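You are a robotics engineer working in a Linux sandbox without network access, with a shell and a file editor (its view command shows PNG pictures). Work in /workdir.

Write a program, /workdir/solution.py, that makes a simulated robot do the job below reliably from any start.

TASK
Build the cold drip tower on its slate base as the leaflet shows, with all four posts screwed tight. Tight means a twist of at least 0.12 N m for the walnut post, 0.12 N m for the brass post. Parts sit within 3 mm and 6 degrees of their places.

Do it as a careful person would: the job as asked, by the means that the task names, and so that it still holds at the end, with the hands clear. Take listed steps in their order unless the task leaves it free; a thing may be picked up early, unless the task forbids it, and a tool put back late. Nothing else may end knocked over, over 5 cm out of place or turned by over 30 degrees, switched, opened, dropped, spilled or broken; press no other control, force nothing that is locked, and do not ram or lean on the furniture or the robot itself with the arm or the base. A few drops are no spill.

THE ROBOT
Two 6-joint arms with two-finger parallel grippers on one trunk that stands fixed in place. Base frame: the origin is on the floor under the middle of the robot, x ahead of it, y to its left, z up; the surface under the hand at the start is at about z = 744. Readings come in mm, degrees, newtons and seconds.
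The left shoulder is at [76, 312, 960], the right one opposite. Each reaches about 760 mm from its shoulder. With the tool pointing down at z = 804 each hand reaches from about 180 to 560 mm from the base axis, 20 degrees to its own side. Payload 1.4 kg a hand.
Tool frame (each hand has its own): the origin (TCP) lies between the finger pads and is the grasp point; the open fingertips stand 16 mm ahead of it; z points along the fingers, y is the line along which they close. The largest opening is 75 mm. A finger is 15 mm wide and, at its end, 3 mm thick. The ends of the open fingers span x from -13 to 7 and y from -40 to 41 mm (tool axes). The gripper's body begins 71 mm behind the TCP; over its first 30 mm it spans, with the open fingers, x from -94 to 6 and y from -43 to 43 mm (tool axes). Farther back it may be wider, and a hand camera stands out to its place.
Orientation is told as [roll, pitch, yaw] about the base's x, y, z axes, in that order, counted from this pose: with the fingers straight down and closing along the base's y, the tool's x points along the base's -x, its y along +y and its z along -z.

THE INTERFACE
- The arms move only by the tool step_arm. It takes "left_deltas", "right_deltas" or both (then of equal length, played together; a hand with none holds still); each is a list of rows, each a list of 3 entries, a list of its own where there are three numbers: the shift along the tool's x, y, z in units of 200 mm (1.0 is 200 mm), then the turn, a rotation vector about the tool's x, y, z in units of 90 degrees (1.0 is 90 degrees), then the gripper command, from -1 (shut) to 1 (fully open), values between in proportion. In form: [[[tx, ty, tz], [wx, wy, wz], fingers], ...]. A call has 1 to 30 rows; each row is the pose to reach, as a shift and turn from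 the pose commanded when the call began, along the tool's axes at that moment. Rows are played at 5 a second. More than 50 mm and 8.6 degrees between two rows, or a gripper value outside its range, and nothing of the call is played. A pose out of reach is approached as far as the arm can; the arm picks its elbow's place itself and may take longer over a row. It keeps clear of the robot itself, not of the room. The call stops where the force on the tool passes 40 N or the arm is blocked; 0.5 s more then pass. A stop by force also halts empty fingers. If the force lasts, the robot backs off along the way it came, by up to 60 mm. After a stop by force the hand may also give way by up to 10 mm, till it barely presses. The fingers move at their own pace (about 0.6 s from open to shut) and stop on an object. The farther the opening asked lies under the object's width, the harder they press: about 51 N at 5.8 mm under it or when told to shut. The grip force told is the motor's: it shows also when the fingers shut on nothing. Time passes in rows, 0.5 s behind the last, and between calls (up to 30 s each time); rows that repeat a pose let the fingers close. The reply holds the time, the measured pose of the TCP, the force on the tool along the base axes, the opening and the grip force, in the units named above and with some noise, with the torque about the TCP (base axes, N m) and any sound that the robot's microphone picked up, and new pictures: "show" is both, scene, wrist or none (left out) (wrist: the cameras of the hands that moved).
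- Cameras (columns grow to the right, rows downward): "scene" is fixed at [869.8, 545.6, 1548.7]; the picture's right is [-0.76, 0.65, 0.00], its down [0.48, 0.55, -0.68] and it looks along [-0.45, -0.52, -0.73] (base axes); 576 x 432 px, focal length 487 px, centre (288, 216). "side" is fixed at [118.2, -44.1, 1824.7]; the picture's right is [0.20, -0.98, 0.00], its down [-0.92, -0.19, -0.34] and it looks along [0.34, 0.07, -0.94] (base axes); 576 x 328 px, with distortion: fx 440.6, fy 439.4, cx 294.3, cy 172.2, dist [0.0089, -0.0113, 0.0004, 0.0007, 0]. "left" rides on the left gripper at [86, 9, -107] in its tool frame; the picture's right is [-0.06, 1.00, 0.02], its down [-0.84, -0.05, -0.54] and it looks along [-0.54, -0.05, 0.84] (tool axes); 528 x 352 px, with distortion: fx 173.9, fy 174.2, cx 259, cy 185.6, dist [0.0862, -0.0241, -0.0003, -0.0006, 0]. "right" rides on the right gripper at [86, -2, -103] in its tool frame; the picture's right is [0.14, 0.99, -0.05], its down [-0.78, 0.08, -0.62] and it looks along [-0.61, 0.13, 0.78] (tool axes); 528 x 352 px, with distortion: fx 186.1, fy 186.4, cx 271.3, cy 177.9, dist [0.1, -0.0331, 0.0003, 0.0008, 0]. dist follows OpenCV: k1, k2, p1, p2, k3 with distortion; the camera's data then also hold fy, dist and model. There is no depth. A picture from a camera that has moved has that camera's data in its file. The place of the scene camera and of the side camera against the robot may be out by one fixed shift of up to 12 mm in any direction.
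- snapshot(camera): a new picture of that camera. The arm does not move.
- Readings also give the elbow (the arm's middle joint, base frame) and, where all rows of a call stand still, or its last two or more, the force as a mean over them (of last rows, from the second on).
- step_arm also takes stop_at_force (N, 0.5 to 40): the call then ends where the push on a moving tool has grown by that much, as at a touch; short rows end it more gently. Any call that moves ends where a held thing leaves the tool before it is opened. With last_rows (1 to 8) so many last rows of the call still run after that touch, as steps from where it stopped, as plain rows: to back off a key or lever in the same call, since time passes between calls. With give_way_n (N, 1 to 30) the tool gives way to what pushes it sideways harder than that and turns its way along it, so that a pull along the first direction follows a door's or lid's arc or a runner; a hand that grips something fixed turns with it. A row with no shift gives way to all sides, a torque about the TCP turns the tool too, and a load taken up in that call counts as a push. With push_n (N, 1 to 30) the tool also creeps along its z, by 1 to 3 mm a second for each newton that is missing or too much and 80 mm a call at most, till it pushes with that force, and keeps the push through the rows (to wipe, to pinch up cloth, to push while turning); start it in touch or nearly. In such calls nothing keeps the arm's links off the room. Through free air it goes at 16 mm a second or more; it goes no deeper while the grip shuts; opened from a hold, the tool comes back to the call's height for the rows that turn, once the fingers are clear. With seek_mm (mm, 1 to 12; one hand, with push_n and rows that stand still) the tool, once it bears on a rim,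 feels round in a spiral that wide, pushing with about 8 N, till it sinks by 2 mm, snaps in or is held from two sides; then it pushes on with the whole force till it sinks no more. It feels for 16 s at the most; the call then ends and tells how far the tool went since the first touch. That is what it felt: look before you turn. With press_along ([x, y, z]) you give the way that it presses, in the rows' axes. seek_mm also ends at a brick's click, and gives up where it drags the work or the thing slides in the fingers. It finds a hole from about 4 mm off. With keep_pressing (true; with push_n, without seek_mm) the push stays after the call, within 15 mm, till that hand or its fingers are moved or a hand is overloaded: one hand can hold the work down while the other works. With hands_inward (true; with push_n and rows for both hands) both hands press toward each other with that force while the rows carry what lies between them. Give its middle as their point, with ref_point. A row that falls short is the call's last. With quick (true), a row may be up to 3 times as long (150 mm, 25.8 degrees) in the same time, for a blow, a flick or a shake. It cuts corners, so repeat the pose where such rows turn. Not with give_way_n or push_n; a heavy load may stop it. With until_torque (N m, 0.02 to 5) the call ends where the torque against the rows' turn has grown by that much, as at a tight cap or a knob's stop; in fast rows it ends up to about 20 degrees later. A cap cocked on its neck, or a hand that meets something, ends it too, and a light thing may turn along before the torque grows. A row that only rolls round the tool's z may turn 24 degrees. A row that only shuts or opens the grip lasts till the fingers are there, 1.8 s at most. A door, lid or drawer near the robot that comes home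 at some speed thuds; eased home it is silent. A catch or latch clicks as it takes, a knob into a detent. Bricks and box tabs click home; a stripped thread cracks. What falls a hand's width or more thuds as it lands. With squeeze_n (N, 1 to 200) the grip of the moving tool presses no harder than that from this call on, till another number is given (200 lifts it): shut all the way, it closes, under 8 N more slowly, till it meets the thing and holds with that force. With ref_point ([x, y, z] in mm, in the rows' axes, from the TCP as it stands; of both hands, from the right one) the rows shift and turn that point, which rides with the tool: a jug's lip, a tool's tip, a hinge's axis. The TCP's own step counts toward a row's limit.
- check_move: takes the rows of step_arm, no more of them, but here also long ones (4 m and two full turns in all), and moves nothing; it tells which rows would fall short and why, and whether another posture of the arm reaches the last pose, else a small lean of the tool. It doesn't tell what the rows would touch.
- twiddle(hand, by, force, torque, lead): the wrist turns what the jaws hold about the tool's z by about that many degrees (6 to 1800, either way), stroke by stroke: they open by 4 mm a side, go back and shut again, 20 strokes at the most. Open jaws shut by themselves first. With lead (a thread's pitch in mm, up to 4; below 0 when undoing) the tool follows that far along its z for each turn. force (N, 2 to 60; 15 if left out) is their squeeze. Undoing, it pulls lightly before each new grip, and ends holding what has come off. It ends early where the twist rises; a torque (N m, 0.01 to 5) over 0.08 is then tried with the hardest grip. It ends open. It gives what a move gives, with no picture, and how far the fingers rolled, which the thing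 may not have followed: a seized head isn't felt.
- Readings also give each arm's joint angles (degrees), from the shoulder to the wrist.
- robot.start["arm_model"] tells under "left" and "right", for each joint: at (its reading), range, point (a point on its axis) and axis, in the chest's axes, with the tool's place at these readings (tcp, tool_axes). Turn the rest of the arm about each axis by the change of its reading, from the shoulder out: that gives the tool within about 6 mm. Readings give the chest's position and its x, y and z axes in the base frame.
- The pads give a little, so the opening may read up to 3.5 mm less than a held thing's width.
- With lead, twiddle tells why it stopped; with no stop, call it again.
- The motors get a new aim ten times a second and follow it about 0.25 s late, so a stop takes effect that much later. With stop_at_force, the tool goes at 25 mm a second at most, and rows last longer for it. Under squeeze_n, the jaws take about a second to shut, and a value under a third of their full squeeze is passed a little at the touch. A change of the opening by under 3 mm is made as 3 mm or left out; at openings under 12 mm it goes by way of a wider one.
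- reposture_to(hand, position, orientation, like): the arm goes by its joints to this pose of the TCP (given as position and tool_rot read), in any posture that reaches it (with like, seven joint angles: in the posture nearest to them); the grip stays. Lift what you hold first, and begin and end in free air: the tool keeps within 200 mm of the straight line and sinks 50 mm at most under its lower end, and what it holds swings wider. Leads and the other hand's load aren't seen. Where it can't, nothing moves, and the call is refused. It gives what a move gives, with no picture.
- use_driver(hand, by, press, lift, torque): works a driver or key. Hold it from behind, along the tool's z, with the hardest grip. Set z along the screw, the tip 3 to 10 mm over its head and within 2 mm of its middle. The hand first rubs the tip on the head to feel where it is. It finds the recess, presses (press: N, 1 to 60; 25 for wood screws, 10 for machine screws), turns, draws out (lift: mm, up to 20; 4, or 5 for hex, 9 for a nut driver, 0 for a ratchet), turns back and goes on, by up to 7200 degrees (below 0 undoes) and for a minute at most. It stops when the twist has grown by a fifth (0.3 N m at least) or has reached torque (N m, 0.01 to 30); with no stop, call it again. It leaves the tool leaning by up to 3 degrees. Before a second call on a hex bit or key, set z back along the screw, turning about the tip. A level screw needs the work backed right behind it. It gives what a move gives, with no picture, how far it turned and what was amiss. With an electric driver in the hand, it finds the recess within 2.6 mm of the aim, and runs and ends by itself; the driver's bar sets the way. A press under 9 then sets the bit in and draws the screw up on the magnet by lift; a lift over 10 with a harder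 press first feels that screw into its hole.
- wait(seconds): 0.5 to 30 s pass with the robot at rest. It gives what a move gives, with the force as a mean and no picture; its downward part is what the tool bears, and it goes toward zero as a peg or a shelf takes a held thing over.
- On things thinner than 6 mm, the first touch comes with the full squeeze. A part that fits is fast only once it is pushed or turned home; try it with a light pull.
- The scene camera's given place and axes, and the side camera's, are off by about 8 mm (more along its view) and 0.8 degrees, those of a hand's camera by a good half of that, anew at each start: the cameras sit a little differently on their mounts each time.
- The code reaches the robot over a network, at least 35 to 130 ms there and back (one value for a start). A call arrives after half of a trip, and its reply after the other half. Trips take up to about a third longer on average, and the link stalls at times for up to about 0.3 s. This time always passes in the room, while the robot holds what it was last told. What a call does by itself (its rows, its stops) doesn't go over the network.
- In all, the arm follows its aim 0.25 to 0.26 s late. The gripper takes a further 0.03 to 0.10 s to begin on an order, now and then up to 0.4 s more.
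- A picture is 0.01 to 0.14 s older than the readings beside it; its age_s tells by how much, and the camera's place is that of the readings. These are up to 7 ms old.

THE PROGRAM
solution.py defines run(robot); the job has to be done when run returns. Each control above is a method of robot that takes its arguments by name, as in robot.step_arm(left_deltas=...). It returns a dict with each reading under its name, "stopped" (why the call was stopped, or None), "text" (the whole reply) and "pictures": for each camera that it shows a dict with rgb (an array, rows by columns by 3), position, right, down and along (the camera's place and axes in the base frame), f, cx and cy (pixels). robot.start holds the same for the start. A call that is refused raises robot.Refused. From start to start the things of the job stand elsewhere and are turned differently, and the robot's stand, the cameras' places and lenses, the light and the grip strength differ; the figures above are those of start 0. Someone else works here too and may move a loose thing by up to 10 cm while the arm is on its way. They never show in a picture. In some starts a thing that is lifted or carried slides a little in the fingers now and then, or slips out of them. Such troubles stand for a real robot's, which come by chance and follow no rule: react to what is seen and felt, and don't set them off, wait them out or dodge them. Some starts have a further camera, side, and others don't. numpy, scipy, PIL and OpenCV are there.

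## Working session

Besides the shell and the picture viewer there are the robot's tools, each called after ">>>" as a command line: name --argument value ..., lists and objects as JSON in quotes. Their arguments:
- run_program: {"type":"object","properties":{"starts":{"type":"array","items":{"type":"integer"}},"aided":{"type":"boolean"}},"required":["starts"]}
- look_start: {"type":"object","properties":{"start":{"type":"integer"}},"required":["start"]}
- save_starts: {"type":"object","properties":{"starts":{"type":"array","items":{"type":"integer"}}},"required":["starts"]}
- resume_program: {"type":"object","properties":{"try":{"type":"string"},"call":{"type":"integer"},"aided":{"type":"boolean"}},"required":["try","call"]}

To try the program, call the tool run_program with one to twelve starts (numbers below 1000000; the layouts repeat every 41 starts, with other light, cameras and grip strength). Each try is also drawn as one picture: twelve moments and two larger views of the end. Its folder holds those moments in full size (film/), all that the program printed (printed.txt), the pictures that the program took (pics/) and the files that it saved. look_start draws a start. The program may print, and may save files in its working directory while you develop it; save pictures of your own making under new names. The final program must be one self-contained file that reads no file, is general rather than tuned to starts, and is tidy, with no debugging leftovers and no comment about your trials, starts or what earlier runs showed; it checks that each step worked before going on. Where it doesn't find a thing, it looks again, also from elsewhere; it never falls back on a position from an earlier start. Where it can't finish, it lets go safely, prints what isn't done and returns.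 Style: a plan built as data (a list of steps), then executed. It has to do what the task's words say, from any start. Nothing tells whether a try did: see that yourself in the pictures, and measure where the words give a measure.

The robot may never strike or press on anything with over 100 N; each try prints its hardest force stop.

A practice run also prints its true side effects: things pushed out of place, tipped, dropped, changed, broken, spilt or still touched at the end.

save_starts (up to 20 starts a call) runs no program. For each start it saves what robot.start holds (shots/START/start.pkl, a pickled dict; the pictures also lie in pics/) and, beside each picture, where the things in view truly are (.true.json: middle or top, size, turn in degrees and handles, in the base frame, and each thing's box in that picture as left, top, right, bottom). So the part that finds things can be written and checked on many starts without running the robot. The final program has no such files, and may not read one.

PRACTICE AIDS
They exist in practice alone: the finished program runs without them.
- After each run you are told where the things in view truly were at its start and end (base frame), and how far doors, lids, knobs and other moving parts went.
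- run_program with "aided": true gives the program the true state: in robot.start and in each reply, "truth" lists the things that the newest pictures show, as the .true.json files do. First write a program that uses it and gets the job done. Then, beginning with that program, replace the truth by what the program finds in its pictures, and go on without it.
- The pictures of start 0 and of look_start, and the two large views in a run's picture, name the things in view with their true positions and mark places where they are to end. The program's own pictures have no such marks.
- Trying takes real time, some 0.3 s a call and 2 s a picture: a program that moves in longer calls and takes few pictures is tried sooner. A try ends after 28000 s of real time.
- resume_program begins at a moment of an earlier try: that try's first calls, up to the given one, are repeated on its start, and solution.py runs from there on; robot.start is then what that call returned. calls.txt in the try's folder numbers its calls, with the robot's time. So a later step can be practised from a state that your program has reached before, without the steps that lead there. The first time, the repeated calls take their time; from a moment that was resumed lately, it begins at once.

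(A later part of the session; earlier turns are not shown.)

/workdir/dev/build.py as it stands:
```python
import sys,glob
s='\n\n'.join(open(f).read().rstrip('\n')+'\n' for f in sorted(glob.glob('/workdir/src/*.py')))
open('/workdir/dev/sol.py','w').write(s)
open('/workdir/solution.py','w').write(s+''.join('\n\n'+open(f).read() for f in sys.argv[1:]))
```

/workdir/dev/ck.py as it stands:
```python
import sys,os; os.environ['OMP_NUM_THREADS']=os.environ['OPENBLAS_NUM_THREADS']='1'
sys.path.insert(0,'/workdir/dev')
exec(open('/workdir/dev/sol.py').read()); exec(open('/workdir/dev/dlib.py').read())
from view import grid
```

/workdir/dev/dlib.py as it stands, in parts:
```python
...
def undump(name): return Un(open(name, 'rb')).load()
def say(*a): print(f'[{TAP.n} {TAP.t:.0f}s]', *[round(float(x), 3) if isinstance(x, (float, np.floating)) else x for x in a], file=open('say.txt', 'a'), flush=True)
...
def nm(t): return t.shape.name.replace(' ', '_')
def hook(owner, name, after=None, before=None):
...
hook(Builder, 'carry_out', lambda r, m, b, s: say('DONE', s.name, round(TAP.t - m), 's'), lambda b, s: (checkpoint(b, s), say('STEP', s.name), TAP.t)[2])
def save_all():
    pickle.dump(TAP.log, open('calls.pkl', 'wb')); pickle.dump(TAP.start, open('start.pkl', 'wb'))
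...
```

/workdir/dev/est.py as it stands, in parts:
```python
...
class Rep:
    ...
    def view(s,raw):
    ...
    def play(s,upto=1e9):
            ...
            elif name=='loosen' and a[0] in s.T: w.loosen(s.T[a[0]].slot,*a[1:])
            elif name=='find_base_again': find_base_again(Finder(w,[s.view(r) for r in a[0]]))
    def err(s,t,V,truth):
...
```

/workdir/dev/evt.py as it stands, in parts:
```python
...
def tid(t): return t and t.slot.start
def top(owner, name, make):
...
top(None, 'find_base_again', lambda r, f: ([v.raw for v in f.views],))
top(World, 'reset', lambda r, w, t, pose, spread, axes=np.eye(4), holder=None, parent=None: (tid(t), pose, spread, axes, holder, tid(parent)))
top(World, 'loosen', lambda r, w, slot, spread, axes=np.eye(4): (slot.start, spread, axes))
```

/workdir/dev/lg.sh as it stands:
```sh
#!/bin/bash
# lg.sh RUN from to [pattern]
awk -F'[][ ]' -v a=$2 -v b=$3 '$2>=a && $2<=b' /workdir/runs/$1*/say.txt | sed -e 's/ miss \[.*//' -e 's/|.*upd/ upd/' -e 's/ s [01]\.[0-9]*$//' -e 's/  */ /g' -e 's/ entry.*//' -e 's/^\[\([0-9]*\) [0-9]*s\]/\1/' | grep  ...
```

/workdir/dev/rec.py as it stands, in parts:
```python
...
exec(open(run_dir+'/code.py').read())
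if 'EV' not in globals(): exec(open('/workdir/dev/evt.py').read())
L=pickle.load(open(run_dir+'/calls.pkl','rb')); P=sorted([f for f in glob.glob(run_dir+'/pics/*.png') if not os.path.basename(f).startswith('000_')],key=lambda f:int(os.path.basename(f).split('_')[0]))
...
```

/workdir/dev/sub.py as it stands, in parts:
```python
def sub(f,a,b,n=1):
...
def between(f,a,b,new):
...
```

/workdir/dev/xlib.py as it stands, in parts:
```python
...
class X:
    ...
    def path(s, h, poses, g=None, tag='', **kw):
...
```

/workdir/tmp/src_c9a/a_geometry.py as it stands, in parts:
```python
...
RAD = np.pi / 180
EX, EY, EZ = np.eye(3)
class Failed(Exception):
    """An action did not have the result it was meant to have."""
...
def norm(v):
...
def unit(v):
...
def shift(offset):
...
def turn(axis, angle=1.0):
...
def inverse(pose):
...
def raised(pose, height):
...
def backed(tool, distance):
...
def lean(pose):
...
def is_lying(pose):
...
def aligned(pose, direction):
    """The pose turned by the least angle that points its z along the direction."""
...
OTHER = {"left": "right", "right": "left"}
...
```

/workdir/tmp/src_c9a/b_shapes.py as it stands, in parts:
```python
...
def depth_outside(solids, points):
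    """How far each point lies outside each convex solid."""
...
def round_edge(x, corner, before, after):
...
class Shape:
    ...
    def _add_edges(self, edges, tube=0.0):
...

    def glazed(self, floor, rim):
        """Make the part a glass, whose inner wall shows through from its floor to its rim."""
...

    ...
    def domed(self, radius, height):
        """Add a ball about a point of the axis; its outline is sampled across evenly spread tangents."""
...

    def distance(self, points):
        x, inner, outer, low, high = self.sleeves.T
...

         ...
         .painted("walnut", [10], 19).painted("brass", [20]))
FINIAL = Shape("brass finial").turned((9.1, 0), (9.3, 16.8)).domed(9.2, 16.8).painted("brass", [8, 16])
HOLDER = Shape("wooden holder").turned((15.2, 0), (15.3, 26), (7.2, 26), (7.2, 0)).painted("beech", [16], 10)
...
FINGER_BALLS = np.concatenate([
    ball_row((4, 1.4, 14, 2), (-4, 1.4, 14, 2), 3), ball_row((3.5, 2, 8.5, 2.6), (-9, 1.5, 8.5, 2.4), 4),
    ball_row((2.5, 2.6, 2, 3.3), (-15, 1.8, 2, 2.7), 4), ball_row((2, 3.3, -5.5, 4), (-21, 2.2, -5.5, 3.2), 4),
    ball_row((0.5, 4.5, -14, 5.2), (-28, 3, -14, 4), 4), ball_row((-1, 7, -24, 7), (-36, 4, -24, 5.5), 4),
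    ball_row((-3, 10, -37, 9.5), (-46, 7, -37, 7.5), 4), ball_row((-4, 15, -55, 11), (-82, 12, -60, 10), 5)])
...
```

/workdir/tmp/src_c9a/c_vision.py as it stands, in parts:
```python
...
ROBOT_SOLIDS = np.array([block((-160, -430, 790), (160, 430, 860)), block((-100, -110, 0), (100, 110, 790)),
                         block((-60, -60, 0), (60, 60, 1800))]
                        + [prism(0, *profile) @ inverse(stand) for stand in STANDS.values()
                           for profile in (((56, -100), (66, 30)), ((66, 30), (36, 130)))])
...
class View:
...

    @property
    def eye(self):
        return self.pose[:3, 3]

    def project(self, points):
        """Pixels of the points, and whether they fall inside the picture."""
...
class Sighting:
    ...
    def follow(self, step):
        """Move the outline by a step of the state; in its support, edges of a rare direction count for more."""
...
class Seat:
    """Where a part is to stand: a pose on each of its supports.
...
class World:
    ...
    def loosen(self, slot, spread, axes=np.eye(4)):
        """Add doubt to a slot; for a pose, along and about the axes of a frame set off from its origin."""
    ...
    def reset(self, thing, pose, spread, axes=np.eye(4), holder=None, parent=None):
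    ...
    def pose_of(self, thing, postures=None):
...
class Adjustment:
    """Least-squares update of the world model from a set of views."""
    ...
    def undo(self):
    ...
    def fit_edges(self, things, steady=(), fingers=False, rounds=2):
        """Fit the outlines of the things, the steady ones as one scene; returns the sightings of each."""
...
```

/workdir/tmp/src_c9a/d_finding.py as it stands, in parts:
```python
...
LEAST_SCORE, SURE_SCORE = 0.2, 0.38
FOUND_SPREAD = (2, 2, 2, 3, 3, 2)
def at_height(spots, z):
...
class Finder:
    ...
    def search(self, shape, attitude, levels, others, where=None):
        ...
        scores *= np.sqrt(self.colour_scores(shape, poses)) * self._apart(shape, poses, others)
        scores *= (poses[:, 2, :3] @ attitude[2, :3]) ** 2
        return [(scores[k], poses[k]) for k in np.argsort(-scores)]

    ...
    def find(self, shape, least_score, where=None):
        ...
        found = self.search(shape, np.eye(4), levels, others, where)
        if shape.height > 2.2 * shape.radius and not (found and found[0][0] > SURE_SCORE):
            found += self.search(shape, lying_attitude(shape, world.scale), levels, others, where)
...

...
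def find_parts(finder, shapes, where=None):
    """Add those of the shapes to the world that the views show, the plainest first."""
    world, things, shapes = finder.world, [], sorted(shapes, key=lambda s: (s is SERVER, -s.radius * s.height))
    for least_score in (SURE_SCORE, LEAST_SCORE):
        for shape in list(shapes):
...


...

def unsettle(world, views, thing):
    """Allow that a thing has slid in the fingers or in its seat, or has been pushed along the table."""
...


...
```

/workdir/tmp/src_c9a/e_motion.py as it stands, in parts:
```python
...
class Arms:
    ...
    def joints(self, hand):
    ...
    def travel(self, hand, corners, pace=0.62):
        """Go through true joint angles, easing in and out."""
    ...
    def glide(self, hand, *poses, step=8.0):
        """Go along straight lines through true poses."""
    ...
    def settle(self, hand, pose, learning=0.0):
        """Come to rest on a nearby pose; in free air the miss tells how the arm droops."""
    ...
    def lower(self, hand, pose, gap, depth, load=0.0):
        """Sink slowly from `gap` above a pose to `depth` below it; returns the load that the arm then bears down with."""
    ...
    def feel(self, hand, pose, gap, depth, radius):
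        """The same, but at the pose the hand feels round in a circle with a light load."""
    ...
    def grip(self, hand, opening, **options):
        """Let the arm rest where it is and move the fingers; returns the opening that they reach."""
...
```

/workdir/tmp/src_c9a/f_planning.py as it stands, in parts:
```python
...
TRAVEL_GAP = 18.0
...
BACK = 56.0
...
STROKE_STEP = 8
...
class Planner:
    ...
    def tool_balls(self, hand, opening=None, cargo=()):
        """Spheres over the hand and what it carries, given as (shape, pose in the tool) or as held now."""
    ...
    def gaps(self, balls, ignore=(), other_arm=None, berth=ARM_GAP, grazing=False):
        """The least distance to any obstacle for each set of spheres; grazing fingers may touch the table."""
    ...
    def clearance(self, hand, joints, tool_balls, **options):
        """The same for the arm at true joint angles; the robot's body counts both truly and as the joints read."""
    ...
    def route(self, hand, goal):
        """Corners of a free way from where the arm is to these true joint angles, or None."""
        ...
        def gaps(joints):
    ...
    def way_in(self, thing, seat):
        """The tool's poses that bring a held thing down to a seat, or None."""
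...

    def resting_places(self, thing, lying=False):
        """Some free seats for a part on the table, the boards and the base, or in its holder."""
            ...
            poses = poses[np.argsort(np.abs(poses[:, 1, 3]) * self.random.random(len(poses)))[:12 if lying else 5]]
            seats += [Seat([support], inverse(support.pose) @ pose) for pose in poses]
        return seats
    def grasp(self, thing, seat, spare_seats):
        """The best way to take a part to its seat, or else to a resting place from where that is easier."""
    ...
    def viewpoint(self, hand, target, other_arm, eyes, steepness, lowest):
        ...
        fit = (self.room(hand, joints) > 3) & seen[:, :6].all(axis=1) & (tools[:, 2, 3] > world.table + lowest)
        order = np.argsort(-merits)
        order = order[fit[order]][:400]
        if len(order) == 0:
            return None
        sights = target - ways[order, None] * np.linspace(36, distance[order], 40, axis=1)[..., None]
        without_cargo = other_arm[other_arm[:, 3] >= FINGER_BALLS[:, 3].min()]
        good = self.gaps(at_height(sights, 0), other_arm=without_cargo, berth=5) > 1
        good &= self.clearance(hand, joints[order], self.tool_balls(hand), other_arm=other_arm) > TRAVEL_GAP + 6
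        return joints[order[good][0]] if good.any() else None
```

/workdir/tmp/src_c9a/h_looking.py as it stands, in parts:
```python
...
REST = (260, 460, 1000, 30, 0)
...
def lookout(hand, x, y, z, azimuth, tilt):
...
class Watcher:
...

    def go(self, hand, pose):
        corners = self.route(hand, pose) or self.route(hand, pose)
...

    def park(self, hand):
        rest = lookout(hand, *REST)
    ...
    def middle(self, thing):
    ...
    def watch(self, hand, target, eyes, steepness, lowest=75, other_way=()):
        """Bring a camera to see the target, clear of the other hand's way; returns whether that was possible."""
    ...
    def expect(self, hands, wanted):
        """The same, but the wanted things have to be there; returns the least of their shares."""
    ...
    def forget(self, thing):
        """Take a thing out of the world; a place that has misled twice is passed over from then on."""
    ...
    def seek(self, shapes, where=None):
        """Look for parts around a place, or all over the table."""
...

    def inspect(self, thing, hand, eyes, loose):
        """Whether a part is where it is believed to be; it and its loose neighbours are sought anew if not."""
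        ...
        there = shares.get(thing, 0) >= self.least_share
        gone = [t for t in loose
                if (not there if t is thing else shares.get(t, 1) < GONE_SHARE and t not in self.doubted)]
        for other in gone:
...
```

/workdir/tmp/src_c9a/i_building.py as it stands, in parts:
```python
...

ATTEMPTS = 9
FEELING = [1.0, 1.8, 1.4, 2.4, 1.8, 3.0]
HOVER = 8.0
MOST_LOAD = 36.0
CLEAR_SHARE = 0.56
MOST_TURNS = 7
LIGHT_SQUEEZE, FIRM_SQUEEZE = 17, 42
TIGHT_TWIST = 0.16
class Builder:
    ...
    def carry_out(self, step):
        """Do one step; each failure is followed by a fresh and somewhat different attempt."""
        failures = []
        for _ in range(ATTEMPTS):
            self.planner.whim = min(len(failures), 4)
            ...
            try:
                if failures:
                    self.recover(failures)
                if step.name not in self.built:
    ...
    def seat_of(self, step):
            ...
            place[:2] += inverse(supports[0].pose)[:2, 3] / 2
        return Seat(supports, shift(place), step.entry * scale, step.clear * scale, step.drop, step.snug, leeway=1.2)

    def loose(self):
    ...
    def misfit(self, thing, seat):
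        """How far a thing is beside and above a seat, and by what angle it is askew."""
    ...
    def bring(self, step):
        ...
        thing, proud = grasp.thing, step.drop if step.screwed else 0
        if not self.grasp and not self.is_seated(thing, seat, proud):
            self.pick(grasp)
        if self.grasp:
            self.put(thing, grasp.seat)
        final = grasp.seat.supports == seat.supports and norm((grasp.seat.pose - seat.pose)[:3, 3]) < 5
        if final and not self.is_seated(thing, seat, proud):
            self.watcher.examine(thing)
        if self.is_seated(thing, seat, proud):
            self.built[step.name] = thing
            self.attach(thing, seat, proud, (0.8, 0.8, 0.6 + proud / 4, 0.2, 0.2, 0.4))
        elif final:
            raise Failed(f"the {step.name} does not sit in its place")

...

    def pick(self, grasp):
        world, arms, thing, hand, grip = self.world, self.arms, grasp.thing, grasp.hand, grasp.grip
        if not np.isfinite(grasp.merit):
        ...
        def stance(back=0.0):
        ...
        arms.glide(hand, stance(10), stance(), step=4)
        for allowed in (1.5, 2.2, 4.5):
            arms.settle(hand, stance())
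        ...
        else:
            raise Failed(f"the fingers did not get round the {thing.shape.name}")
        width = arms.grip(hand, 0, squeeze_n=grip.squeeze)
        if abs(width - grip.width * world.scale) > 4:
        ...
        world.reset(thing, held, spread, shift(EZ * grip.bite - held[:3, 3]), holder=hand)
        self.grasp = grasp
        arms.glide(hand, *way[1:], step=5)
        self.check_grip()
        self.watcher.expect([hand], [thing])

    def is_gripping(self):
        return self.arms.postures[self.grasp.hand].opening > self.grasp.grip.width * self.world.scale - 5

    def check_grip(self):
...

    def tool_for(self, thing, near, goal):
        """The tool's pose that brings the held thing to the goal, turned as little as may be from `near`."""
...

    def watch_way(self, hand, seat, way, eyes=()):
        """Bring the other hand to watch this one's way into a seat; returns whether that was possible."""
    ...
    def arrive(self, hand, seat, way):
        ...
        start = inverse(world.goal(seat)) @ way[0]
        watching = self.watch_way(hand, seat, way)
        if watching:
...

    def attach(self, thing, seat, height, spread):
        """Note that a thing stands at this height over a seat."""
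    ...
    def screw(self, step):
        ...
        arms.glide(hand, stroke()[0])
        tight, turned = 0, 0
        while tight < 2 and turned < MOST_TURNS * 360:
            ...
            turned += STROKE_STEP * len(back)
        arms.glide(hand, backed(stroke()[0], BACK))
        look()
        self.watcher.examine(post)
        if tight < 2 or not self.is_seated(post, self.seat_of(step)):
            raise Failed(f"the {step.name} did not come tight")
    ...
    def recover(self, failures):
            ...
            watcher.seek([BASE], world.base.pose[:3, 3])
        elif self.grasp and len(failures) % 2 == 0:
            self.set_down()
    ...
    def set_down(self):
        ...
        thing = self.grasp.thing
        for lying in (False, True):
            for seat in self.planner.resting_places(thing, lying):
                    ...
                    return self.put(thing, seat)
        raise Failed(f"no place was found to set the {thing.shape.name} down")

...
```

View /workdir/tmp/a.png

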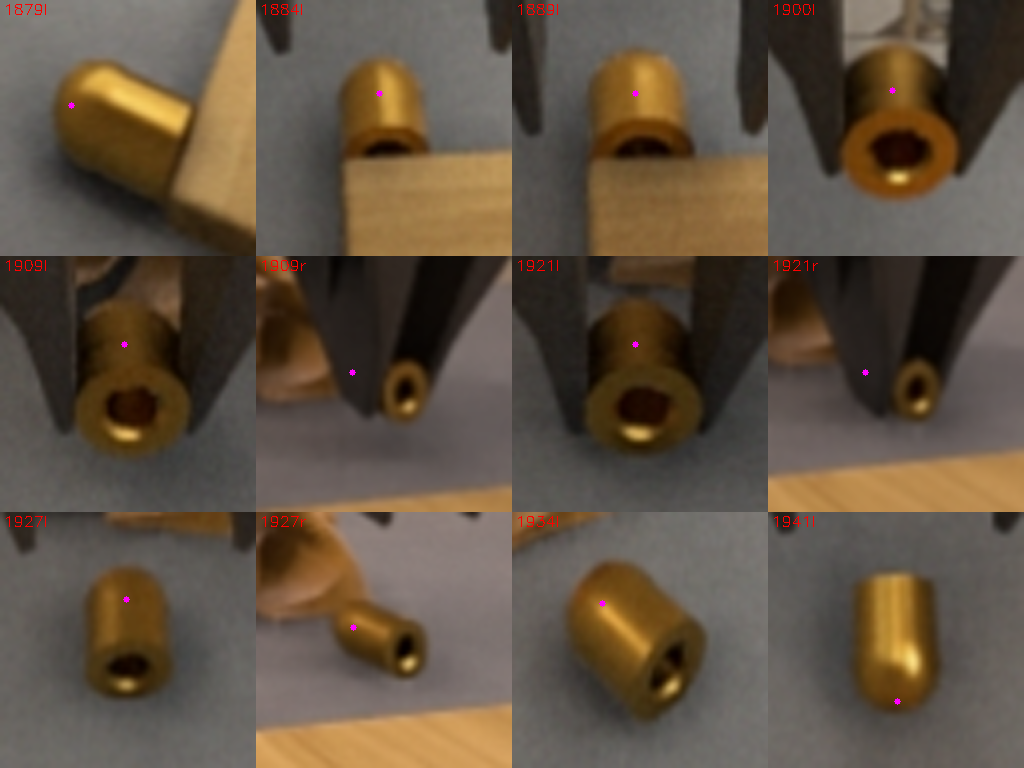

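```bash
cd /workdir && cat dev/sub.py && cat > /tmp/e1.py <<'EOF'
import sys; sys.path.insert(0,'/workdir/dev')
from sub import *
sub('b','''    def glazed(self''','''    def bored(self, radius):
        """Add the edge of a hole in the foot."""
        self._add_edges(round_edge(0, (radius, 0), (radius + 9, 0), (radius, 9)))
        return self

    def glazed(self''')
sub('b','.domed(9.2, 16.8).painted','.domed(9.2, 16.8).bored(4).painted')
sub('d','''def unsettle(''','''def tell_ends(world, views, thing):
    """Turn a lying thing end for end if the views show it better that way."""
    fits = []
    for pose in (thing.pose, thing.pose @ shift(EZ * thing.shape.height * world.scale) @ turn(EX, 180)):
        earlier = Adjustment(world, views)
        world.reset(thing, pose, FOUND_SPREAD)
        fits.append((shown_shares(Adjustment(world, views).fit_edges([thing], rounds=3), 1).get(thing, 0), thing.pose))
        earlier.undo()
    world.reset(thing, max(fits, key=lambda fit: fit[0])[1], FOUND_SPREAD)
    Adjustment(world, views).fit_edges([thing])


def unsettle(''')
EOF
python3 /tmp/e1.py && python3 dev/build.py && cd dev && cat > t52.py <<'EOF'
from ck import *
import io
old=shown_shares
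def shown_shares(*a):
    r=old(*a); print(np.round(list(r.values()),2),end=' '); return r
for ns in ((1879,),(1884,),(1889,),(1879,1884,1889),(1927,),(1934,),(1941,),(1927,1934,1941)):
    VV=[]
    for n in ns:
        w,V,wanted=undump(f'/workdir/tmp/fin164_{n}.pkl'); VV+=V
    t=wanted[0]; p=t.pose; tell_ends(w,VV,t); print(ns,p[:3,2]@t.pose[:3,2],lean(t.pose))
EOF
python3 t52.py
```

```text
def sub(f,a,b,n=1):
    import glob
    f=glob.glob(f'/workdir/src/{f}_*.py')[0] if len(f)==1 else f
    s=open(f).read(); assert s.count(a)>=1,(f,a); assert n==0 or s.count(a)==1,('many',a); open(f,'w').write(s.replace(a,b))
def between(f,a,b,new):
    import glob
    f=glob.glob(f'/workdir/src/{f}_*.py')[0] if len(f)==1 else f
    s=open(f).read(); i=s.index(a); j=s.index(b,i) if b else len(s); open(f,'w').write(s[:i]+new+s[j:])
(1879,) -0.9844599045342836 83.94173696419767
(1884,) 0.9996203023268743 85.6891408539145
(1889,) 0.9988017534510943 89.44706639945647
(1879, 1884, 1889) -0.9939418692197577 86.95843866507504
(1927,) 1.0000000000000049 91.01979502478285
(1934,) 1.0000000000000049 90.88480447343713
(1941,) 1.0000000000000047 91.48786117707876
(1927, 1934, 1941) 1.0000000000000047 91.48786117707876
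```

```bash
cd /workdir/dev && cat > t52.py <<'EOF'
from ck import *
hook(None,'shown_shares',lambda r,m,*a: print(np.round(list(r.values()),2),end=' '))
for ns in ((1879,),(1884,),(1889,),(1879,1884,1889),(1927,),(1934,),(1941,),(1927,1934,1941)):
    VV=[]
    for n in ns:
        w,V,wanted=undump(f'/workdir/tmp/fin164_{n}.pkl'); VV+=V
    t=wanted[0]; t.pose=w.pose_of(t); t.parent=None; p=t.pose; tell_ends(w,VV,t); print(ns,p[:3,2]@t.pose[:3,2],lean(t.pose))
EOF
python3 t52.py
```

```text
[0.62] [0.84] (1879,) -0.9844599045342836 83.94173696419767
[0.87] [0.77] (1884,) 0.9996203023268743 85.6891408539145
[0.84] [0.8] (1889,) 0.9988017534510943 89.44706639945647
[0.78] [0.79] (1879, 1884, 1889) -0.9939418692197577 86.95843866507504
[0.92] [0.9] (1927,) 0.9995829541571818 92.53373896862624
[0.87] [0.92] (1934,) -0.9993138860785455 87.03575027824755
[0.64] [0.93] (1941,) -0.9984187569063467 85.24586474925044
[0.82] [0.91] (1927, 1934, 1941) -0.9996166241165912 86.86619175153291
```

```bash
cd /workdir && cat > /tmp/e2.py <<'EOF'
import sys; sys.path.insert(0,'/workdir/dev')
from sub import *
# 1 viewpoint
between('f','''        order = np.argsort(-merits)
        order = order[fit[order]][:400]''',None,'''        order = np.argsort(-merits)
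        without_cargo = other_arm[other_arm[:, 3] >= FINGER_BALLS[:, 3].min()]
        for first in range(0, fit.sum(), 300):
            best = order[fit[order]][first:first + 300]
            sights = target - ways[best, None] * np.linspace(36, distance[best], 40, axis=1)[..., None]
            good = self.gaps(at_height(sights, 0), other_arm=without_cargo, berth=5) > 1
            good &= depth_outside(ROBOT_SOLIDS, sights).min(axis=(1, 2)) > 16
            good &= self.clearance(hand, joints[best], self.tool_balls(hand), other_arm=other_arm) > TRAVEL_GAP + 6
            if good.any():
                return joints[best[good][0]]
        return None
''')
# resting places
sub('f','def resting_places(self, thing, lying=False):','def resting_places(self, thing, lying=False, drop=0.0):')
sub('f','''            seats += [Seat([support], inverse(support.pose) @ pose) for pose in poses]''','''            seats += [Seat([support], inverse(support.pose) @ pose, drop=drop) for pose in poses]''')
sub('b','''    def distance(self, points):''','''    @property
    def slender(self):
        return self.height > 2.2 * self.radius

    def distance(self, points):''')
sub('d','if shape.height > 2.2 * shape.radius and not','if shape.slender and not')
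sub('d','scores *= (poses[:, 2, :3] @ attitude[2, :3]) ** 2','scores *= np.minimum(poses[:, 2, :3] @ attitude[2, :3] / 0.89, 1) ** 3')
sub('d','''    """Add those of the shapes to the world that the views show, the plainest first."""''','''    """Add those of the shapes to the world that the views show, the plainest first; near one place, only plain ones."""''')
sub('d','for least_score in (SURE_SCORE, LEAST_SCORE):','for least_score in (SURE_SCORE, LEAST_SCORE) if where is None else (SURE_SCORE,):')
# go / park
between('h','    def go(self','    def park(','''    def go(self, hand, pose, make_way=True):
        """Travel to a pose; if there is no free way, the other arm makes way first."""
        corners = self.route(hand, pose) or self.route(hand, pose)
        if corners:
            self.arms.travel(hand, corners)
        elif make_way:
            self.go(OTHER[hand], lookout(OTHER[hand], *REST), make_way=False)
            self.go(hand, pose, make_way=False)
        else:
            raise Failed(f"no free way was found for the {hand} arm")

''')
sub('h','''    def inspect(self''','''    def look_across(self, thing, hand):
        """See a lying thing from its side, which shows at which end its foot is."""
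        where, axis, views = self.middle(thing), thing.pose[:3, 2], []
        self.park(OTHER[hand])
        for steepness in (85, 65, 45):
            if self.watch(hand, where, [where + axis], steepness, lowest=100):
                views.append(self.arms.look(hand))
        if views:
            tell_ends(self.world, sorted(views, key=lambda view: abs(unit(view.eye - where) @ axis))[:2], thing)

    def inspect(self''')
sub('h','''        gone = [t for t in loose
''','''        if there and is_lying(thing.pose) and not thing.seat:
            self.look_across(thing, looker)
        gone = [t for t in loose
''')
# builder
sub('i','ATTEMPTS = 9','ATTEMPTS = 14')
sub('i','''        failures = []
        for _ in range(ATTEMPTS):''','''        failures, mended = [], 0
        for _ in range(ATTEMPTS):''')
sub('i','''                if failures:
                    self.recover(failures)''','''                if len(failures) > mended:
                    mended = len(failures)
                    self.recover(failures)''')
sub('i','''        if not self.grasp and not self.is_seated(thing, seat, proud):
            self.pick(grasp)
        if self.grasp:
            self.put(thing, grasp.seat)
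''','''        if self.grasp:
            self.put()
        elif thing.seat and thing.seat.snug and not self.is_seated(thing, seat):
            grasp.seat = seat
            self.take(grasp)
            self.press_home([grasp.hand])
        elif not self.is_seated(thing, seat, proud):
            self.lift(self.take(grasp))
            self.put()
''')
sub('i','''    def pick(self, grasp):
''','''    def take(self, grasp):
        """Close the fingers on a thing; returns the tool's way out with it."""
''')
between('i','''        for allowed in (1.5, 2.2, 4.5):''','''        else:
            raise Failed(f"the fingers did not get round''','''        for rise, allowed in ((0, 1.5), (0, 2.2), (0, 3.5), (2, 3.5), (2, 4.5)):
            arms.settle(hand, raised(stance(), rise))
            if norm((raised(stance(), rise) - arms.tool(hand))[:3, 3]) < allowed:
                break
''')
sub('i','''        self.grasp = grasp
        arms.glide(hand, *way[1:], step=5)
        self.check_grip()
        self.watcher.expect([hand], [thing])
''','''        self.grasp = grasp
        return way

    def lift(self, way):
        self.arms.glide(self.grasp.hand, *way[1:], step=5)
        self.check_grip()
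        self.watcher.expect([self.grasp.hand], [self.grasp.thing])
''')
between('i','    def tool_for(self','    def watch_way(','''    def tool_for(self, near, height):
        """The tool's pose that brings the held thing to this height over its seat, turned as little as may be from `near`."""
        thing, goal = self.grasp.thing, raised(self.world.goal(self.grasp.seat), height)
        pose = aligned(near @ thing.pose, goal[:3, 2])
        if not thing.shape.round:
            pose = goal @ turn(EZ, 180 * (pose[:3, 0] @ goal[:3, 0] < 0))
        return shift(goal[:3, 3] - pose[:3, 3]) @ pose @ inverse(thing.pose)

    def look(self, hands, doubt=0.0):
        """Fit the held thing, which may have slid, and its seat; returns the least of their shares."""
        thing = self.grasp.thing
        self.check_grip()
        self.world.loosen(thing.slot, doubt * np.array((1.5, 0.2, 1.5, 0.5, 2, 0.5)), shift(-thing.pose[:3, 3]))
        return self.watcher.expect(hands, [thing] + self.grasp.seat.supports)

''')
between('i','''        watching = self.watch_way(hand, seat, way)''','''    def attach(self''','''        if self.watch_way(hand, seat, way):
            watcher.expect([other], seat.supports)
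            corners = watcher.route(hand, world.goal(seat) @ start)
            if corners:
                self.arms.travel(hand, corners)
                return [hand, other]
        watcher.park(other)
        watcher.go(hand, world.goal(seat) @ start)
        return [hand, other] if self.watch_way(hand, seat, way) else [hand]

    def put(self):
        """Lower the held thing into its seat under the eyes of both cameras, or set it down if it is held amiss."""
        arms, hand, seat = self.arms, self.grasp.hand, self.grasp.seat
        way = self.planner.way_in(self.grasp.thing, seat)
        if way is None:
            return self.set_down()
        hands = self.arrive(hand, seat, way)
        self.look(hands, doubt=1)
        if seat.clear:
            way = way @ inverse(way[-1]) @ self.tool_for(way[-1], seat.drop)
            arms.settle(hand, way[0], learning=0.3)
            self.look(hands)
            arms.glide(hand, *way[1:-2])
        self.press_home(self.enter(way, hands))

    def enter(self, way, hands):
        """Line the held thing up over its seat and feel it in; returns the hands that watch it then."""
        arms, thing, hand, seat = self.arms, self.grasp.thing, self.grasp.hand, self.grasp.seat
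        touch = seat.entry or seat.drop

        def tool(height=0.0):
            return self.tool_for(way[-1], touch + height)

        arms.settle(hand, tool(HOVER + 5), learning=0.3)
        unclear = self.look(hands) < CLEAR_SHARE
        for count, radius in enumerate(FEELING):
            arms.settle(hand, tool(HOVER), learning=0.25)
            if (count in (2, 4) or unclear and not count) and self.watch_way(hand, seat, way, [arms.views[OTHER[hand]].eye]):
                hands = [hand, OTHER[hand]]
                self.look(hands, doubt=1)
            self.look(hands)
            if self.misfit(thing, seat)[0] > min(2, seat.leeway + seat.entry):
                arms.settle(hand, tool(HOVER), learning=0.25)
                self.look(hands)
            if seat.entry > seat.drop:
                arms.feel(hand, tool(), HOVER, min(6, seat.entry + 1.5), radius)
            else:
                arms.lower(hand, tool(-seat.entry), seat.entry + HOVER, max(1.5, 0.7 * seat.leeway - seat.drop))
            load = 0
            for _ in range(3 * seat.snug):
                load = arms.lower(hand, tool(), -6, 10, max(load, 0))
            self.look(hands, doubt=0.4)
            if self.has_entered(thing, seat):
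                return hands
        raise Failed(f"the {thing.shape.name} did not go into its place")

    def has_entered(self, thing, seat):
        beside, above, askew = self.misfit(thing, seat)
        above += thing.shape.round * thing.shape.radius * max(0, askew - 3) * RAD
        return (beside < seat.leeway and above < max(2.5, seat.drop + 0.85 * seat.leeway)
                or seat.entry > 0 and beside < 4 and above < max(seat.entry - 3, seat.entry / 2))

    def press_home(self, hands):
        """Bring a thing that has entered its seat all the way down, and let go."""
        arms, thing, hand, seat = self.arms, self.grasp.thing, self.grasp.hand, self.grasp.seat
        near, load = arms.tool(hand), MOST_LOAD / 2
        for extra in (2, 3, 3, 4, 6, 9) if seat.entry else ():
            above = self.misfit(thing, seat)[1]
            tool = self.tool_for(near, above)
            if seat.snug:
                load = arms.lower(hand, tool, 0, np.clip(above + extra, 1, 20), np.clip(load, 0, MOST_LOAD))
            elif above < 2 or (above < seat.drop + 1.5 and seat.drop > 3.5):
                break
            else:
                arms.lower(hand, tool, 0, min(20, above + extra - seat.drop * (seat.drop > 8)))
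            self.look(hands)
        self.let_go(thing, seat)
        arms.glide(hand, backed(arms.tool(hand), BACK), step=6)
        self.watcher.expect(hands, [thing])

''')
between('i','''        tight, turned = 0, 0''','''        arms.glide(hand, backed(stroke()[0], BACK))
        look()''','''        firm, weak, turned = 0, 0, 0
        while firm < 2 and weak < 6 and turned < MOST_TURNS * 360:
            look()
            arms.grip(hand, 0, squeeze_n=FIRM_SQUEEZE + 3 * min(weak, 3))
            felt = twist() - np.mean(idle)
            resisted = felt > TIGHT_TWIST / 2
            firm, weak = (firm + 1, weak) if felt > TIGHT_TWIST else (firm, weak + 1) if resisted else (0, 0)
            if not resisted:
                arms.grip(hand, 0, squeeze_n=LIGHT_SQUEEZE)
                arms.follow(hand, stroke()[3:])
            arms.grip(hand, opening)
            back = stroke()[:2 if resisted else -1][::-1]
            arms.follow(hand, back)
            turned += STROKE_STEP * len(back)
''')
sub('i','if tight < 2 or not','if firm < 2 or not')
sub('i','''        elif self.grasp and len(failures) % 2 == 0:''','''        elif isinstance(failure, Missed) and failure.thing in self.loose() and not (self.grasp or failure.thing.seat):
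            watcher.forget(failure.thing)
            watcher.seek([failure.thing.shape], watcher.middle(failure.thing))
        elif self.grasp and len(failures) % 2 == 0:''')
between('i','''        for lying in (False, True):''','''        raise Failed(f"no place''','''        for drop, lying in product((0, 6), (False, True) if thing.shape.slender else (False,)):
            for seat in self.planner.resting_places(thing, lying, drop):
                if self.planner.way_in(thing, seat) is not None:
                    self.grasp.seat = seat
                    return self.put()
''')
EOF
python3 /tmp/e2.py && grep -n "lower" runs/021_start125/say.txt | sed -n 1,200p | awk -F'[][ ]' '$2>1250 && $2<1560' | cut -c1-140 | head -40; grep -n STEP runs/021_start125/say.txt
```

```text
675:[1290 1777s] STEP lower seat ring
724:[1369 1894s] DONE lower seat ring 117 s
762:[1430 1993s]  lower r 11.7 0 [-0.6  0.4  1.3  0.4 -0.2  0.1] 51.0
796:[1485 2081s]  lower r 1.5 0 [-0.1 -0.1  4.6  0.2  0.2  0.2] 12.0
802:[1493 2090s]  lower r 1.5 0 [-0.1  0.2  4.7 -0.1  0.3  0.1] 12.0
810:[1505 2104s]  lower r 1.5 0 [ 0.1 -0.3  5.  -0.   0.4  0.1] 12.0
816:[1513 2113s]  lower r 1.5 0 [ 0.  -0.4  5.1 -0.2  0.4  0.1] 12.0
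822:[1521 2123s]  lower r 1.5 0 [-0.7 -0.3  5.3 -0.2  0.4  0.3] 12.0
828:[1529 2132s]  lower r 1.5 0 [-0.4  1.   5.3 -0.1  0.4  0.2] 12.0
842:[1550 2160s]  lower r 1.5 0 [-0.3 -0.4  4.8 -0.1  0.   0. ] 12.0
848:[1556 2169s]  lower r 1.5 0 [ 0.1 -0.5  4.2 -0.1  0.1  0.1] 12.0
30:[82 76s] STEP cork coaster
63:[133 169s] STEP first walnut post
161:[342 485s] STEP second walnut post
256:[545 798s] STEP glass server
376:[721 1028s] STEP long deck
418:[786 1118s] STEP first brass post
551:[1047 1458s] STEP second brass post
675:[1290 1777s] STEP lower seat ring
725:[1369 1894s] STEP amber glass
769:[1438 1999s] STEP white filter
942:[1685 2372s] STEP drip spreader
976:[1739 2458s] STEP short deck
1011:[1794 2530s] STEP upper seat ring
1053:[1859 2627s] STEP blue glass
1092:[1922 2718s] STEP drip nozzle
1135:[1991 2822s] STEP walnut cover
1168:[2042 2900s] STEP first finial
1238:[2156 3100s] STEP second finial
```

```bash
cd /workdir && bash dev/lg.sh 021_start125 1620 1685 | cut -c1-120; bash dev/lg.sh 021_start125 565 680 'MISFIT|lower|FAIL|EXAM|plan' | cut -c1-120
```

```text
1620 settle l [ 2. 0.6 -1.6 0.3 0. 0.2]
1622 settle l [ 0.5 -0.2 -2.1 0.2 0.1 0.2]
1624 grip l 0 {'squeeze_n': 50} -> 12.0 49.8
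1626 follow l 4 [ 1.8 0.1 -3. 0.4 0.1 0.1] tz 0.08
1627 obs l white_filter=0.79 upd [-1.2 -0.1 2.3 0.1 -1.3 -0.1]
1629 travel l 2 [399. 10. 997.] [ 0.2 1.3 -0. -0.2 -0. -0.3]
1631 travel r 1 [ 300. -92. 1039.] [-0.7 -1.7 1.8 0.4 -0.4 0.1]
1633 obs lr white_filter=0.74 amber_glass=0.49 upd [ 0.8 -0. -1.2 0.3 0.3 -0.1]
1635 settle l [ 0.1 -0.2 -0.6 0.2 0.2 0. ]
1637 obs lr white_filter=0.74 amber_glass=0.48 upd [ 0.1 -0. -0.2 0.2 -0. -0.1]
1639 settle l [ 0.1 1.4 -1.8 0.3 0.2 0.1]
1641 travel r 2 [ 448. -160. 975.] [-0.4 1.5 1.4 -0.2 0. -0.2]
1643 obs lr white_filter=0.76 amber_glass=0.55 upd [-0.3 0. 0.9 -0.2 1. 0.1]
1645 obs lr white_filter=0.79 amber_glass=0.55 upd [ 0.2 0.1 -0.4 -0.3 0. 0.2]
1645 MISFIT white_filter held [ 1.5 1.2 51.4] askew 1.4
1647 feel l 6 1.0 [-0.9 -1.7 2.3 0.1 0. -0.3] 12.0
1649 lower l 10 0 [-1.3 -1.8 6.8 -0.6 -0.7 -0.2] 12.0
1651 lower l 10 6.846 [ 0.9 -0.3 5.4 -0.6 -0.3 0.2] 12.0
1653 lower l 10 12.275 [ 0. -1.9 0.9 -0.1 -0.1 -0.1] 12.0
1655 obs lr white_filter=0.59 amber_glass=0.54 upd [-0.5 -0.1 -0. -0.1 0.5 0.1]
1655 MISFIT white_filter held [ 0.1 -1.7 36.9] askew 0.5
1657 lower l 20.0 13.146 [-0. -1.6 0.8 -0.5 0. -0.1] 12.0
1659 obs lr white_filter=0.53 amber_glass=0.57 upd [-0.5 0.1 0.2 -0. 0.3 0. ]
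1659 MISFIT white_filter held [ 0.3 -2.5 18.3] askew 0.2
1661 lower l 20.0 13.993 [ 0.6 -1.7 2.9 -0.3 -0.2 -0.1] 12.0
1663 obs lr white_filter=0.59 amber_glass=0.56 upd [ 0. -0.4 0.1 -0.2 0.5 0.1]
1663 MISFIT white_filter held [ 0.1 -3. 0.9] askew 0.3
1665 lower l 3.9 16.907 [ 0.6 -2.7 3.7 -0.8 -0.3 -0.1] 12.0
1667 obs lr white_filter=0.60 amber_glass=0.59 upd [ 1.2 0.1 -0.3 -0.2 0.2 0.1]
1667 MISFIT white_filter held [ 0. -3.2 0.8] askew 0.7
1669 lower l 4.8 20.648 [ 1.2 -2.1 4.2 -0.7 -0.3 -0.1] 12.0
1671 obs lr white_filter=0.67 amber_glass=0.60 upd [ 1. 0.2 -0.4 -0.1 0.2 0.1]
1671 MISFIT white_filter held [-0. -3.1 0.7] askew 0.6
1673 lower l 6.7 24.891 [-0.5 -3.4 6. -0.7 -0.5 -0.1] 12.0
1675 obs lr white_filter=0.62 amber_glass=0.61 upd [ 0.7 -0. -0.3 -0. 0.5 -0. ]
1675 MISFIT white_filter held [-0.1 -3.4 0.6] askew 0.4
1677 lower l 9.6 30.9 [-0.4 -3. 8.7 -0.8 -0.6 -0.5] 12.0
1679 obs lr white_filter=0.65 amber_glass=0.63 upd [ 0.2 0.1 -0.3 -0. 0.6 -0. ]
1679 MISFIT white_filter held [ 0.1 -3.5 0.7] askew 0.5
1683 follow l 10 [-0.4 -2.3 -0.9 -0.1 -0.3 -0.3] tz 0.11
1685 obs lr white_filter=0.60 upd [ 1.7 -1.1 0. -0.3 0.6 0. ]
1685 MISFIT white_filter free [-0.9 -1.8 0.4] askew 0.6
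1685 DONE white filter 374 s
1685 STEP drip spreader
1685 plan drip_spreader [ 303. -317. 762.] lean 0 right tilt 24 grip 0 merit -14.4 
586 MISFIT glass_server held [-0.4 -2.4 6.4] askew 0.3
592 lower r 1.5 0 [-1.1 0.1 2. 0. 0.1 -0.1] 52.2
594 MISFIT glass_server held [-2.2 0.9 -0.3] askew 1.2
598 MISFIT glass_server held [-1.5 -1.7 7. ] askew 0.7
604 lower r 1.5 0 [ 0.7 1.3 2.4 0.1 -0.1 -0.2] 52.2
606 MISFIT glass_server held [1.3 1.2 1.5] askew 0.7
610 MISFIT glass_server held [-0.1 1.3 6.3] askew 0.3
612 lower r 1.5 0 [ 1. 1.1 3.5 -0.1 -0.2 -0.1] 52.2
614 MISFIT glass_server held [2. 0.9 1.1] askew 0.1
618 MISFIT glass_server held [0.3 0.1 7.9] askew 0.6
620 lower r 1.5 0 [-0.2 1. 2.8 0.1 0.1 0.1] 52.2
622 MISFIT glass_server held [ 0.9 1.8 -0.1] askew 1.4
626 MISFIT glass_server held [-0.6 1.5 8.9] askew 0.8
628 lower r 1.5 0 [ 0.6 0.3 2.4 0.2 -0.1 -0. ] 52.2
630 MISFIT glass_server held [ 1. 1.8 -0.2] askew 0.5
634 MISFIT glass_server held [-0.1 -0.6 8. ] askew 0.1
636 lower r 1.5 0 [-1.6 0.7 2.8 -0.1 -0.1 0. ] 52.2
638 MISFIT glass_server held [-1. -0.8 0.4] askew 0.8
638 FAILED the glass server did not go into its place in carry_out>bring>put
657 MISFIT glass_server held [ 0.9 -1.7 7.2] askew 0.8
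659 lower r 1.5 0 [-1.5 -0.1 1.8 -0.3 -0.1 0. ] 52.2
661 MISFIT glass_server held [-1.1 1.2 -0.6] askew 1.8
665 MISFIT glass_server held [ 0.5 -1.6 8.1] askew 1.2
667 lower r 1.5 0 [-1.2 0.1 1.6 -0. 0.1 -0.1] 52.2
669 MISFIT glass_server held [-1.3 1.3 -0.6] askew 1.3
673 MISFIT glass_server held [-0.1 -0.3 8.8] askew 0.8
675 lower r 1.5 0 [ 0.2 1.2 1.8 0. 0.1 -0. ] 52.2
677 MISFIT glass_server held [-0.6 1.9 0.2] askew 0.1
```

```bash
cd /workdir && cat > /tmp/e3.py <<'EOF'
import sys; sys.path.insert(0,'/workdir/dev')
from sub import *
sub('i','leeway=1.2','leeway=1.4')
sub('i','MOST_LOAD / 2','MOST_LOAD / 3')
sub('/workdir/dev/dlib.py',"def save_all","hook(None, 'tell_ends', lambda r, m, w, V, t: say('ENDS', nm(t), [round(abs(unit(v.eye - m[:3, 3]) @ m[:3, 2]), 2) for v in V], 'same' if m[:3, 2] @ t.pose[:3, 2] > 0 else 'FLIPPED'), lambda w, V, t: t.pose)\nhook(Builder, 'set_down', before=lambda b: say('SETDOWN'))\ndef save_all")
sub('/workdir/dev/evt.py',"top(World, 'reset'","top(None, 'tell_ends', lambda r, w, V, t: ([v.raw for v in V], tid(t)))\ntop(World, 'reset'")
sub('/workdir/dev/est.py',"            elif name=='find_base_again'","            elif name=='tell_ends': tell_ends(w,[s.view(r) for r in a[0]],s.T[a[1]])\n            elif name=='find_base_again'")
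EOF
python3 /tmp/e3.py && python3 dev/build.py dev/dlib.py dev/evt.py && cat dev/fake.py | head -60 && cd dev && time python3 fake.py; grep -E "FAIL|CRASH|STOP|END|SEEK|SETD|Error" /tmp/fake/say.txt | cut -c1-200; grep -c DONE /tmp/fake/say.txt
```

```text
"""dry run: ideal arms, no vision"""
import os; os.environ['OMP_NUM_THREADS']=os.environ['OPENBLAS_NUM_THREADS']='1'
import sys; sys.path.insert(0,'/workdir'); sys.path.insert(0,'/workdir/dev')
os.system('rm -rf /tmp/fake; mkdir /tmp/fake'); os.chdir('/tmp/fake')
import solution as S; sys.modules['sol']=S
from solution import *
from view import load
d=sys.argv[1] if len(sys.argv)>1 else '010_start43'
class Fake:
    Refused=RuntimeError; width=0
    def __init__(s): s.start=load(d)[0]['o']; s.o=dict(s.start); s.T={h:forward(STANDS[h],read_joints(h,s.start)) for h in SIDE}
    def step_arm(s,**kw):
        for h in SIDE:
            if h+'_deltas' in kw:
                r=kw[h+'_deltas']; P=np.array([np.eye(4)]+[twisted(np.eye(4),np.r_[np.array(a)*200,np.array(b)*90]) for a,b,c in r]); assert row_sizes(P).max()<1
                s.T[h]=T=s.T[h]@P[-1]; q=backward(STANDS[h],T)+DROOP; T=forward(STANDS[h],q); k=SIDE[h]; shut=r[-1][2]==-1
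                s.o.update({h+'_position':list(T[:3,3]),h+'_tool_rot':Rotation.from_matrix((T@turn(EY,180))[:3,:3]).as_euler('xyz',degrees=True),h+'_joint angles':[-k*q[0],q[1],0,q[2]+90,q[3],k*q[4]+90,-k*q[5]],h+'_gripper_width':s.width if shut else (r[-1][2]+1)*37.5,'stopped':None,'time':s.o['time']+len(r)/5+.6,h+'_torque':[0,0,shut*np.random.rand()]})
        return dict(s.o)
    def check_move(s,**k): return {'text':'ok'}
    def snapshot(s,camera): return {'pictures':s.start['pictures']}
def fsurvey(w,v,sh):
    w2=pickle.load(open(f'/workdir/tmp/f{d}.pkl','rb'))[0]; w.bare=w.top=w2.top; w.pegs=[]; w.clutter=w2.clutter; w.scale=w2.scale
    for t in w2.things:
        n=w.add(SHAPES[t.shape.name],t.pose,[1]*6)
        if t is w2.base: w.base=n
S.survey=fsurvey; S.track=lambda w,v,th,*a:dict.fromkeys(th,.9); S.overlay=lambda *a:0; S.LAST['S']=0; S.LIMIT=99; S.checkpoint=lambda *a:0
f=Fake(); hook(Builder,'pick',before=lambda b,g:setattr(f,'width',g.grip.width*b.world.scale))
Builder.is_seated=lambda b,t,s,p=0:b.misfit(t,s)[0]<3
S.run(f)Traceback (most recent call last):
  File "/workdir/dev/fake.py", line 27, in <module>
    f=Fake(); hook(Builder,'pick',before=lambda b,g:setattr(f,'width',g.grip.width*b.world.scale))
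              ~~~~^^^^^^^^^^^^^^^^^^^^^^^^^^^^^^^^^^^^^^^^^^^^^^^^^^^^^^^^^^^^^^^^^^^^^^^^^^^^^^^^
  File "/workdir/solution.py", line 2676, in hook
    old = globals()[name] if owner is None else getattr(owner, name)
                                                ~~~~~~~^^^^^^^^^^^^^
AttributeError: type object 'Builder' has no attribute 'pick'

real	0m0.488s
user	0m0.363s
sys	0m0.092s
grep: /tmp/fake/say.txt: No such file or directory
grep: /tmp/fake/say.txt: No such file or directory
```

```bash
cd /workdir/dev && sed -i "s/Builder,'pick'/Builder,'take'/" fake.py && time python3 fake.py; grep -E "FAIL|CRASH|STOP|END|SEEK|SETD|Error" /tmp/fake/say.txt | cut -c1-200; grep -c DONE /tmp/fake/say.txt
```

```text
[1425 1582s] END real 141 cpu 141
18
real	2m21.613s
user	2m20.083s
sys	0m1.169s
```

```bash
cd /workdir && rm -rf tmp/src_c10a && cp -r src tmp/src_c10a && python3 dev/build.py dev/dlib.py dev/evt.py
```

```text
(no output)
```

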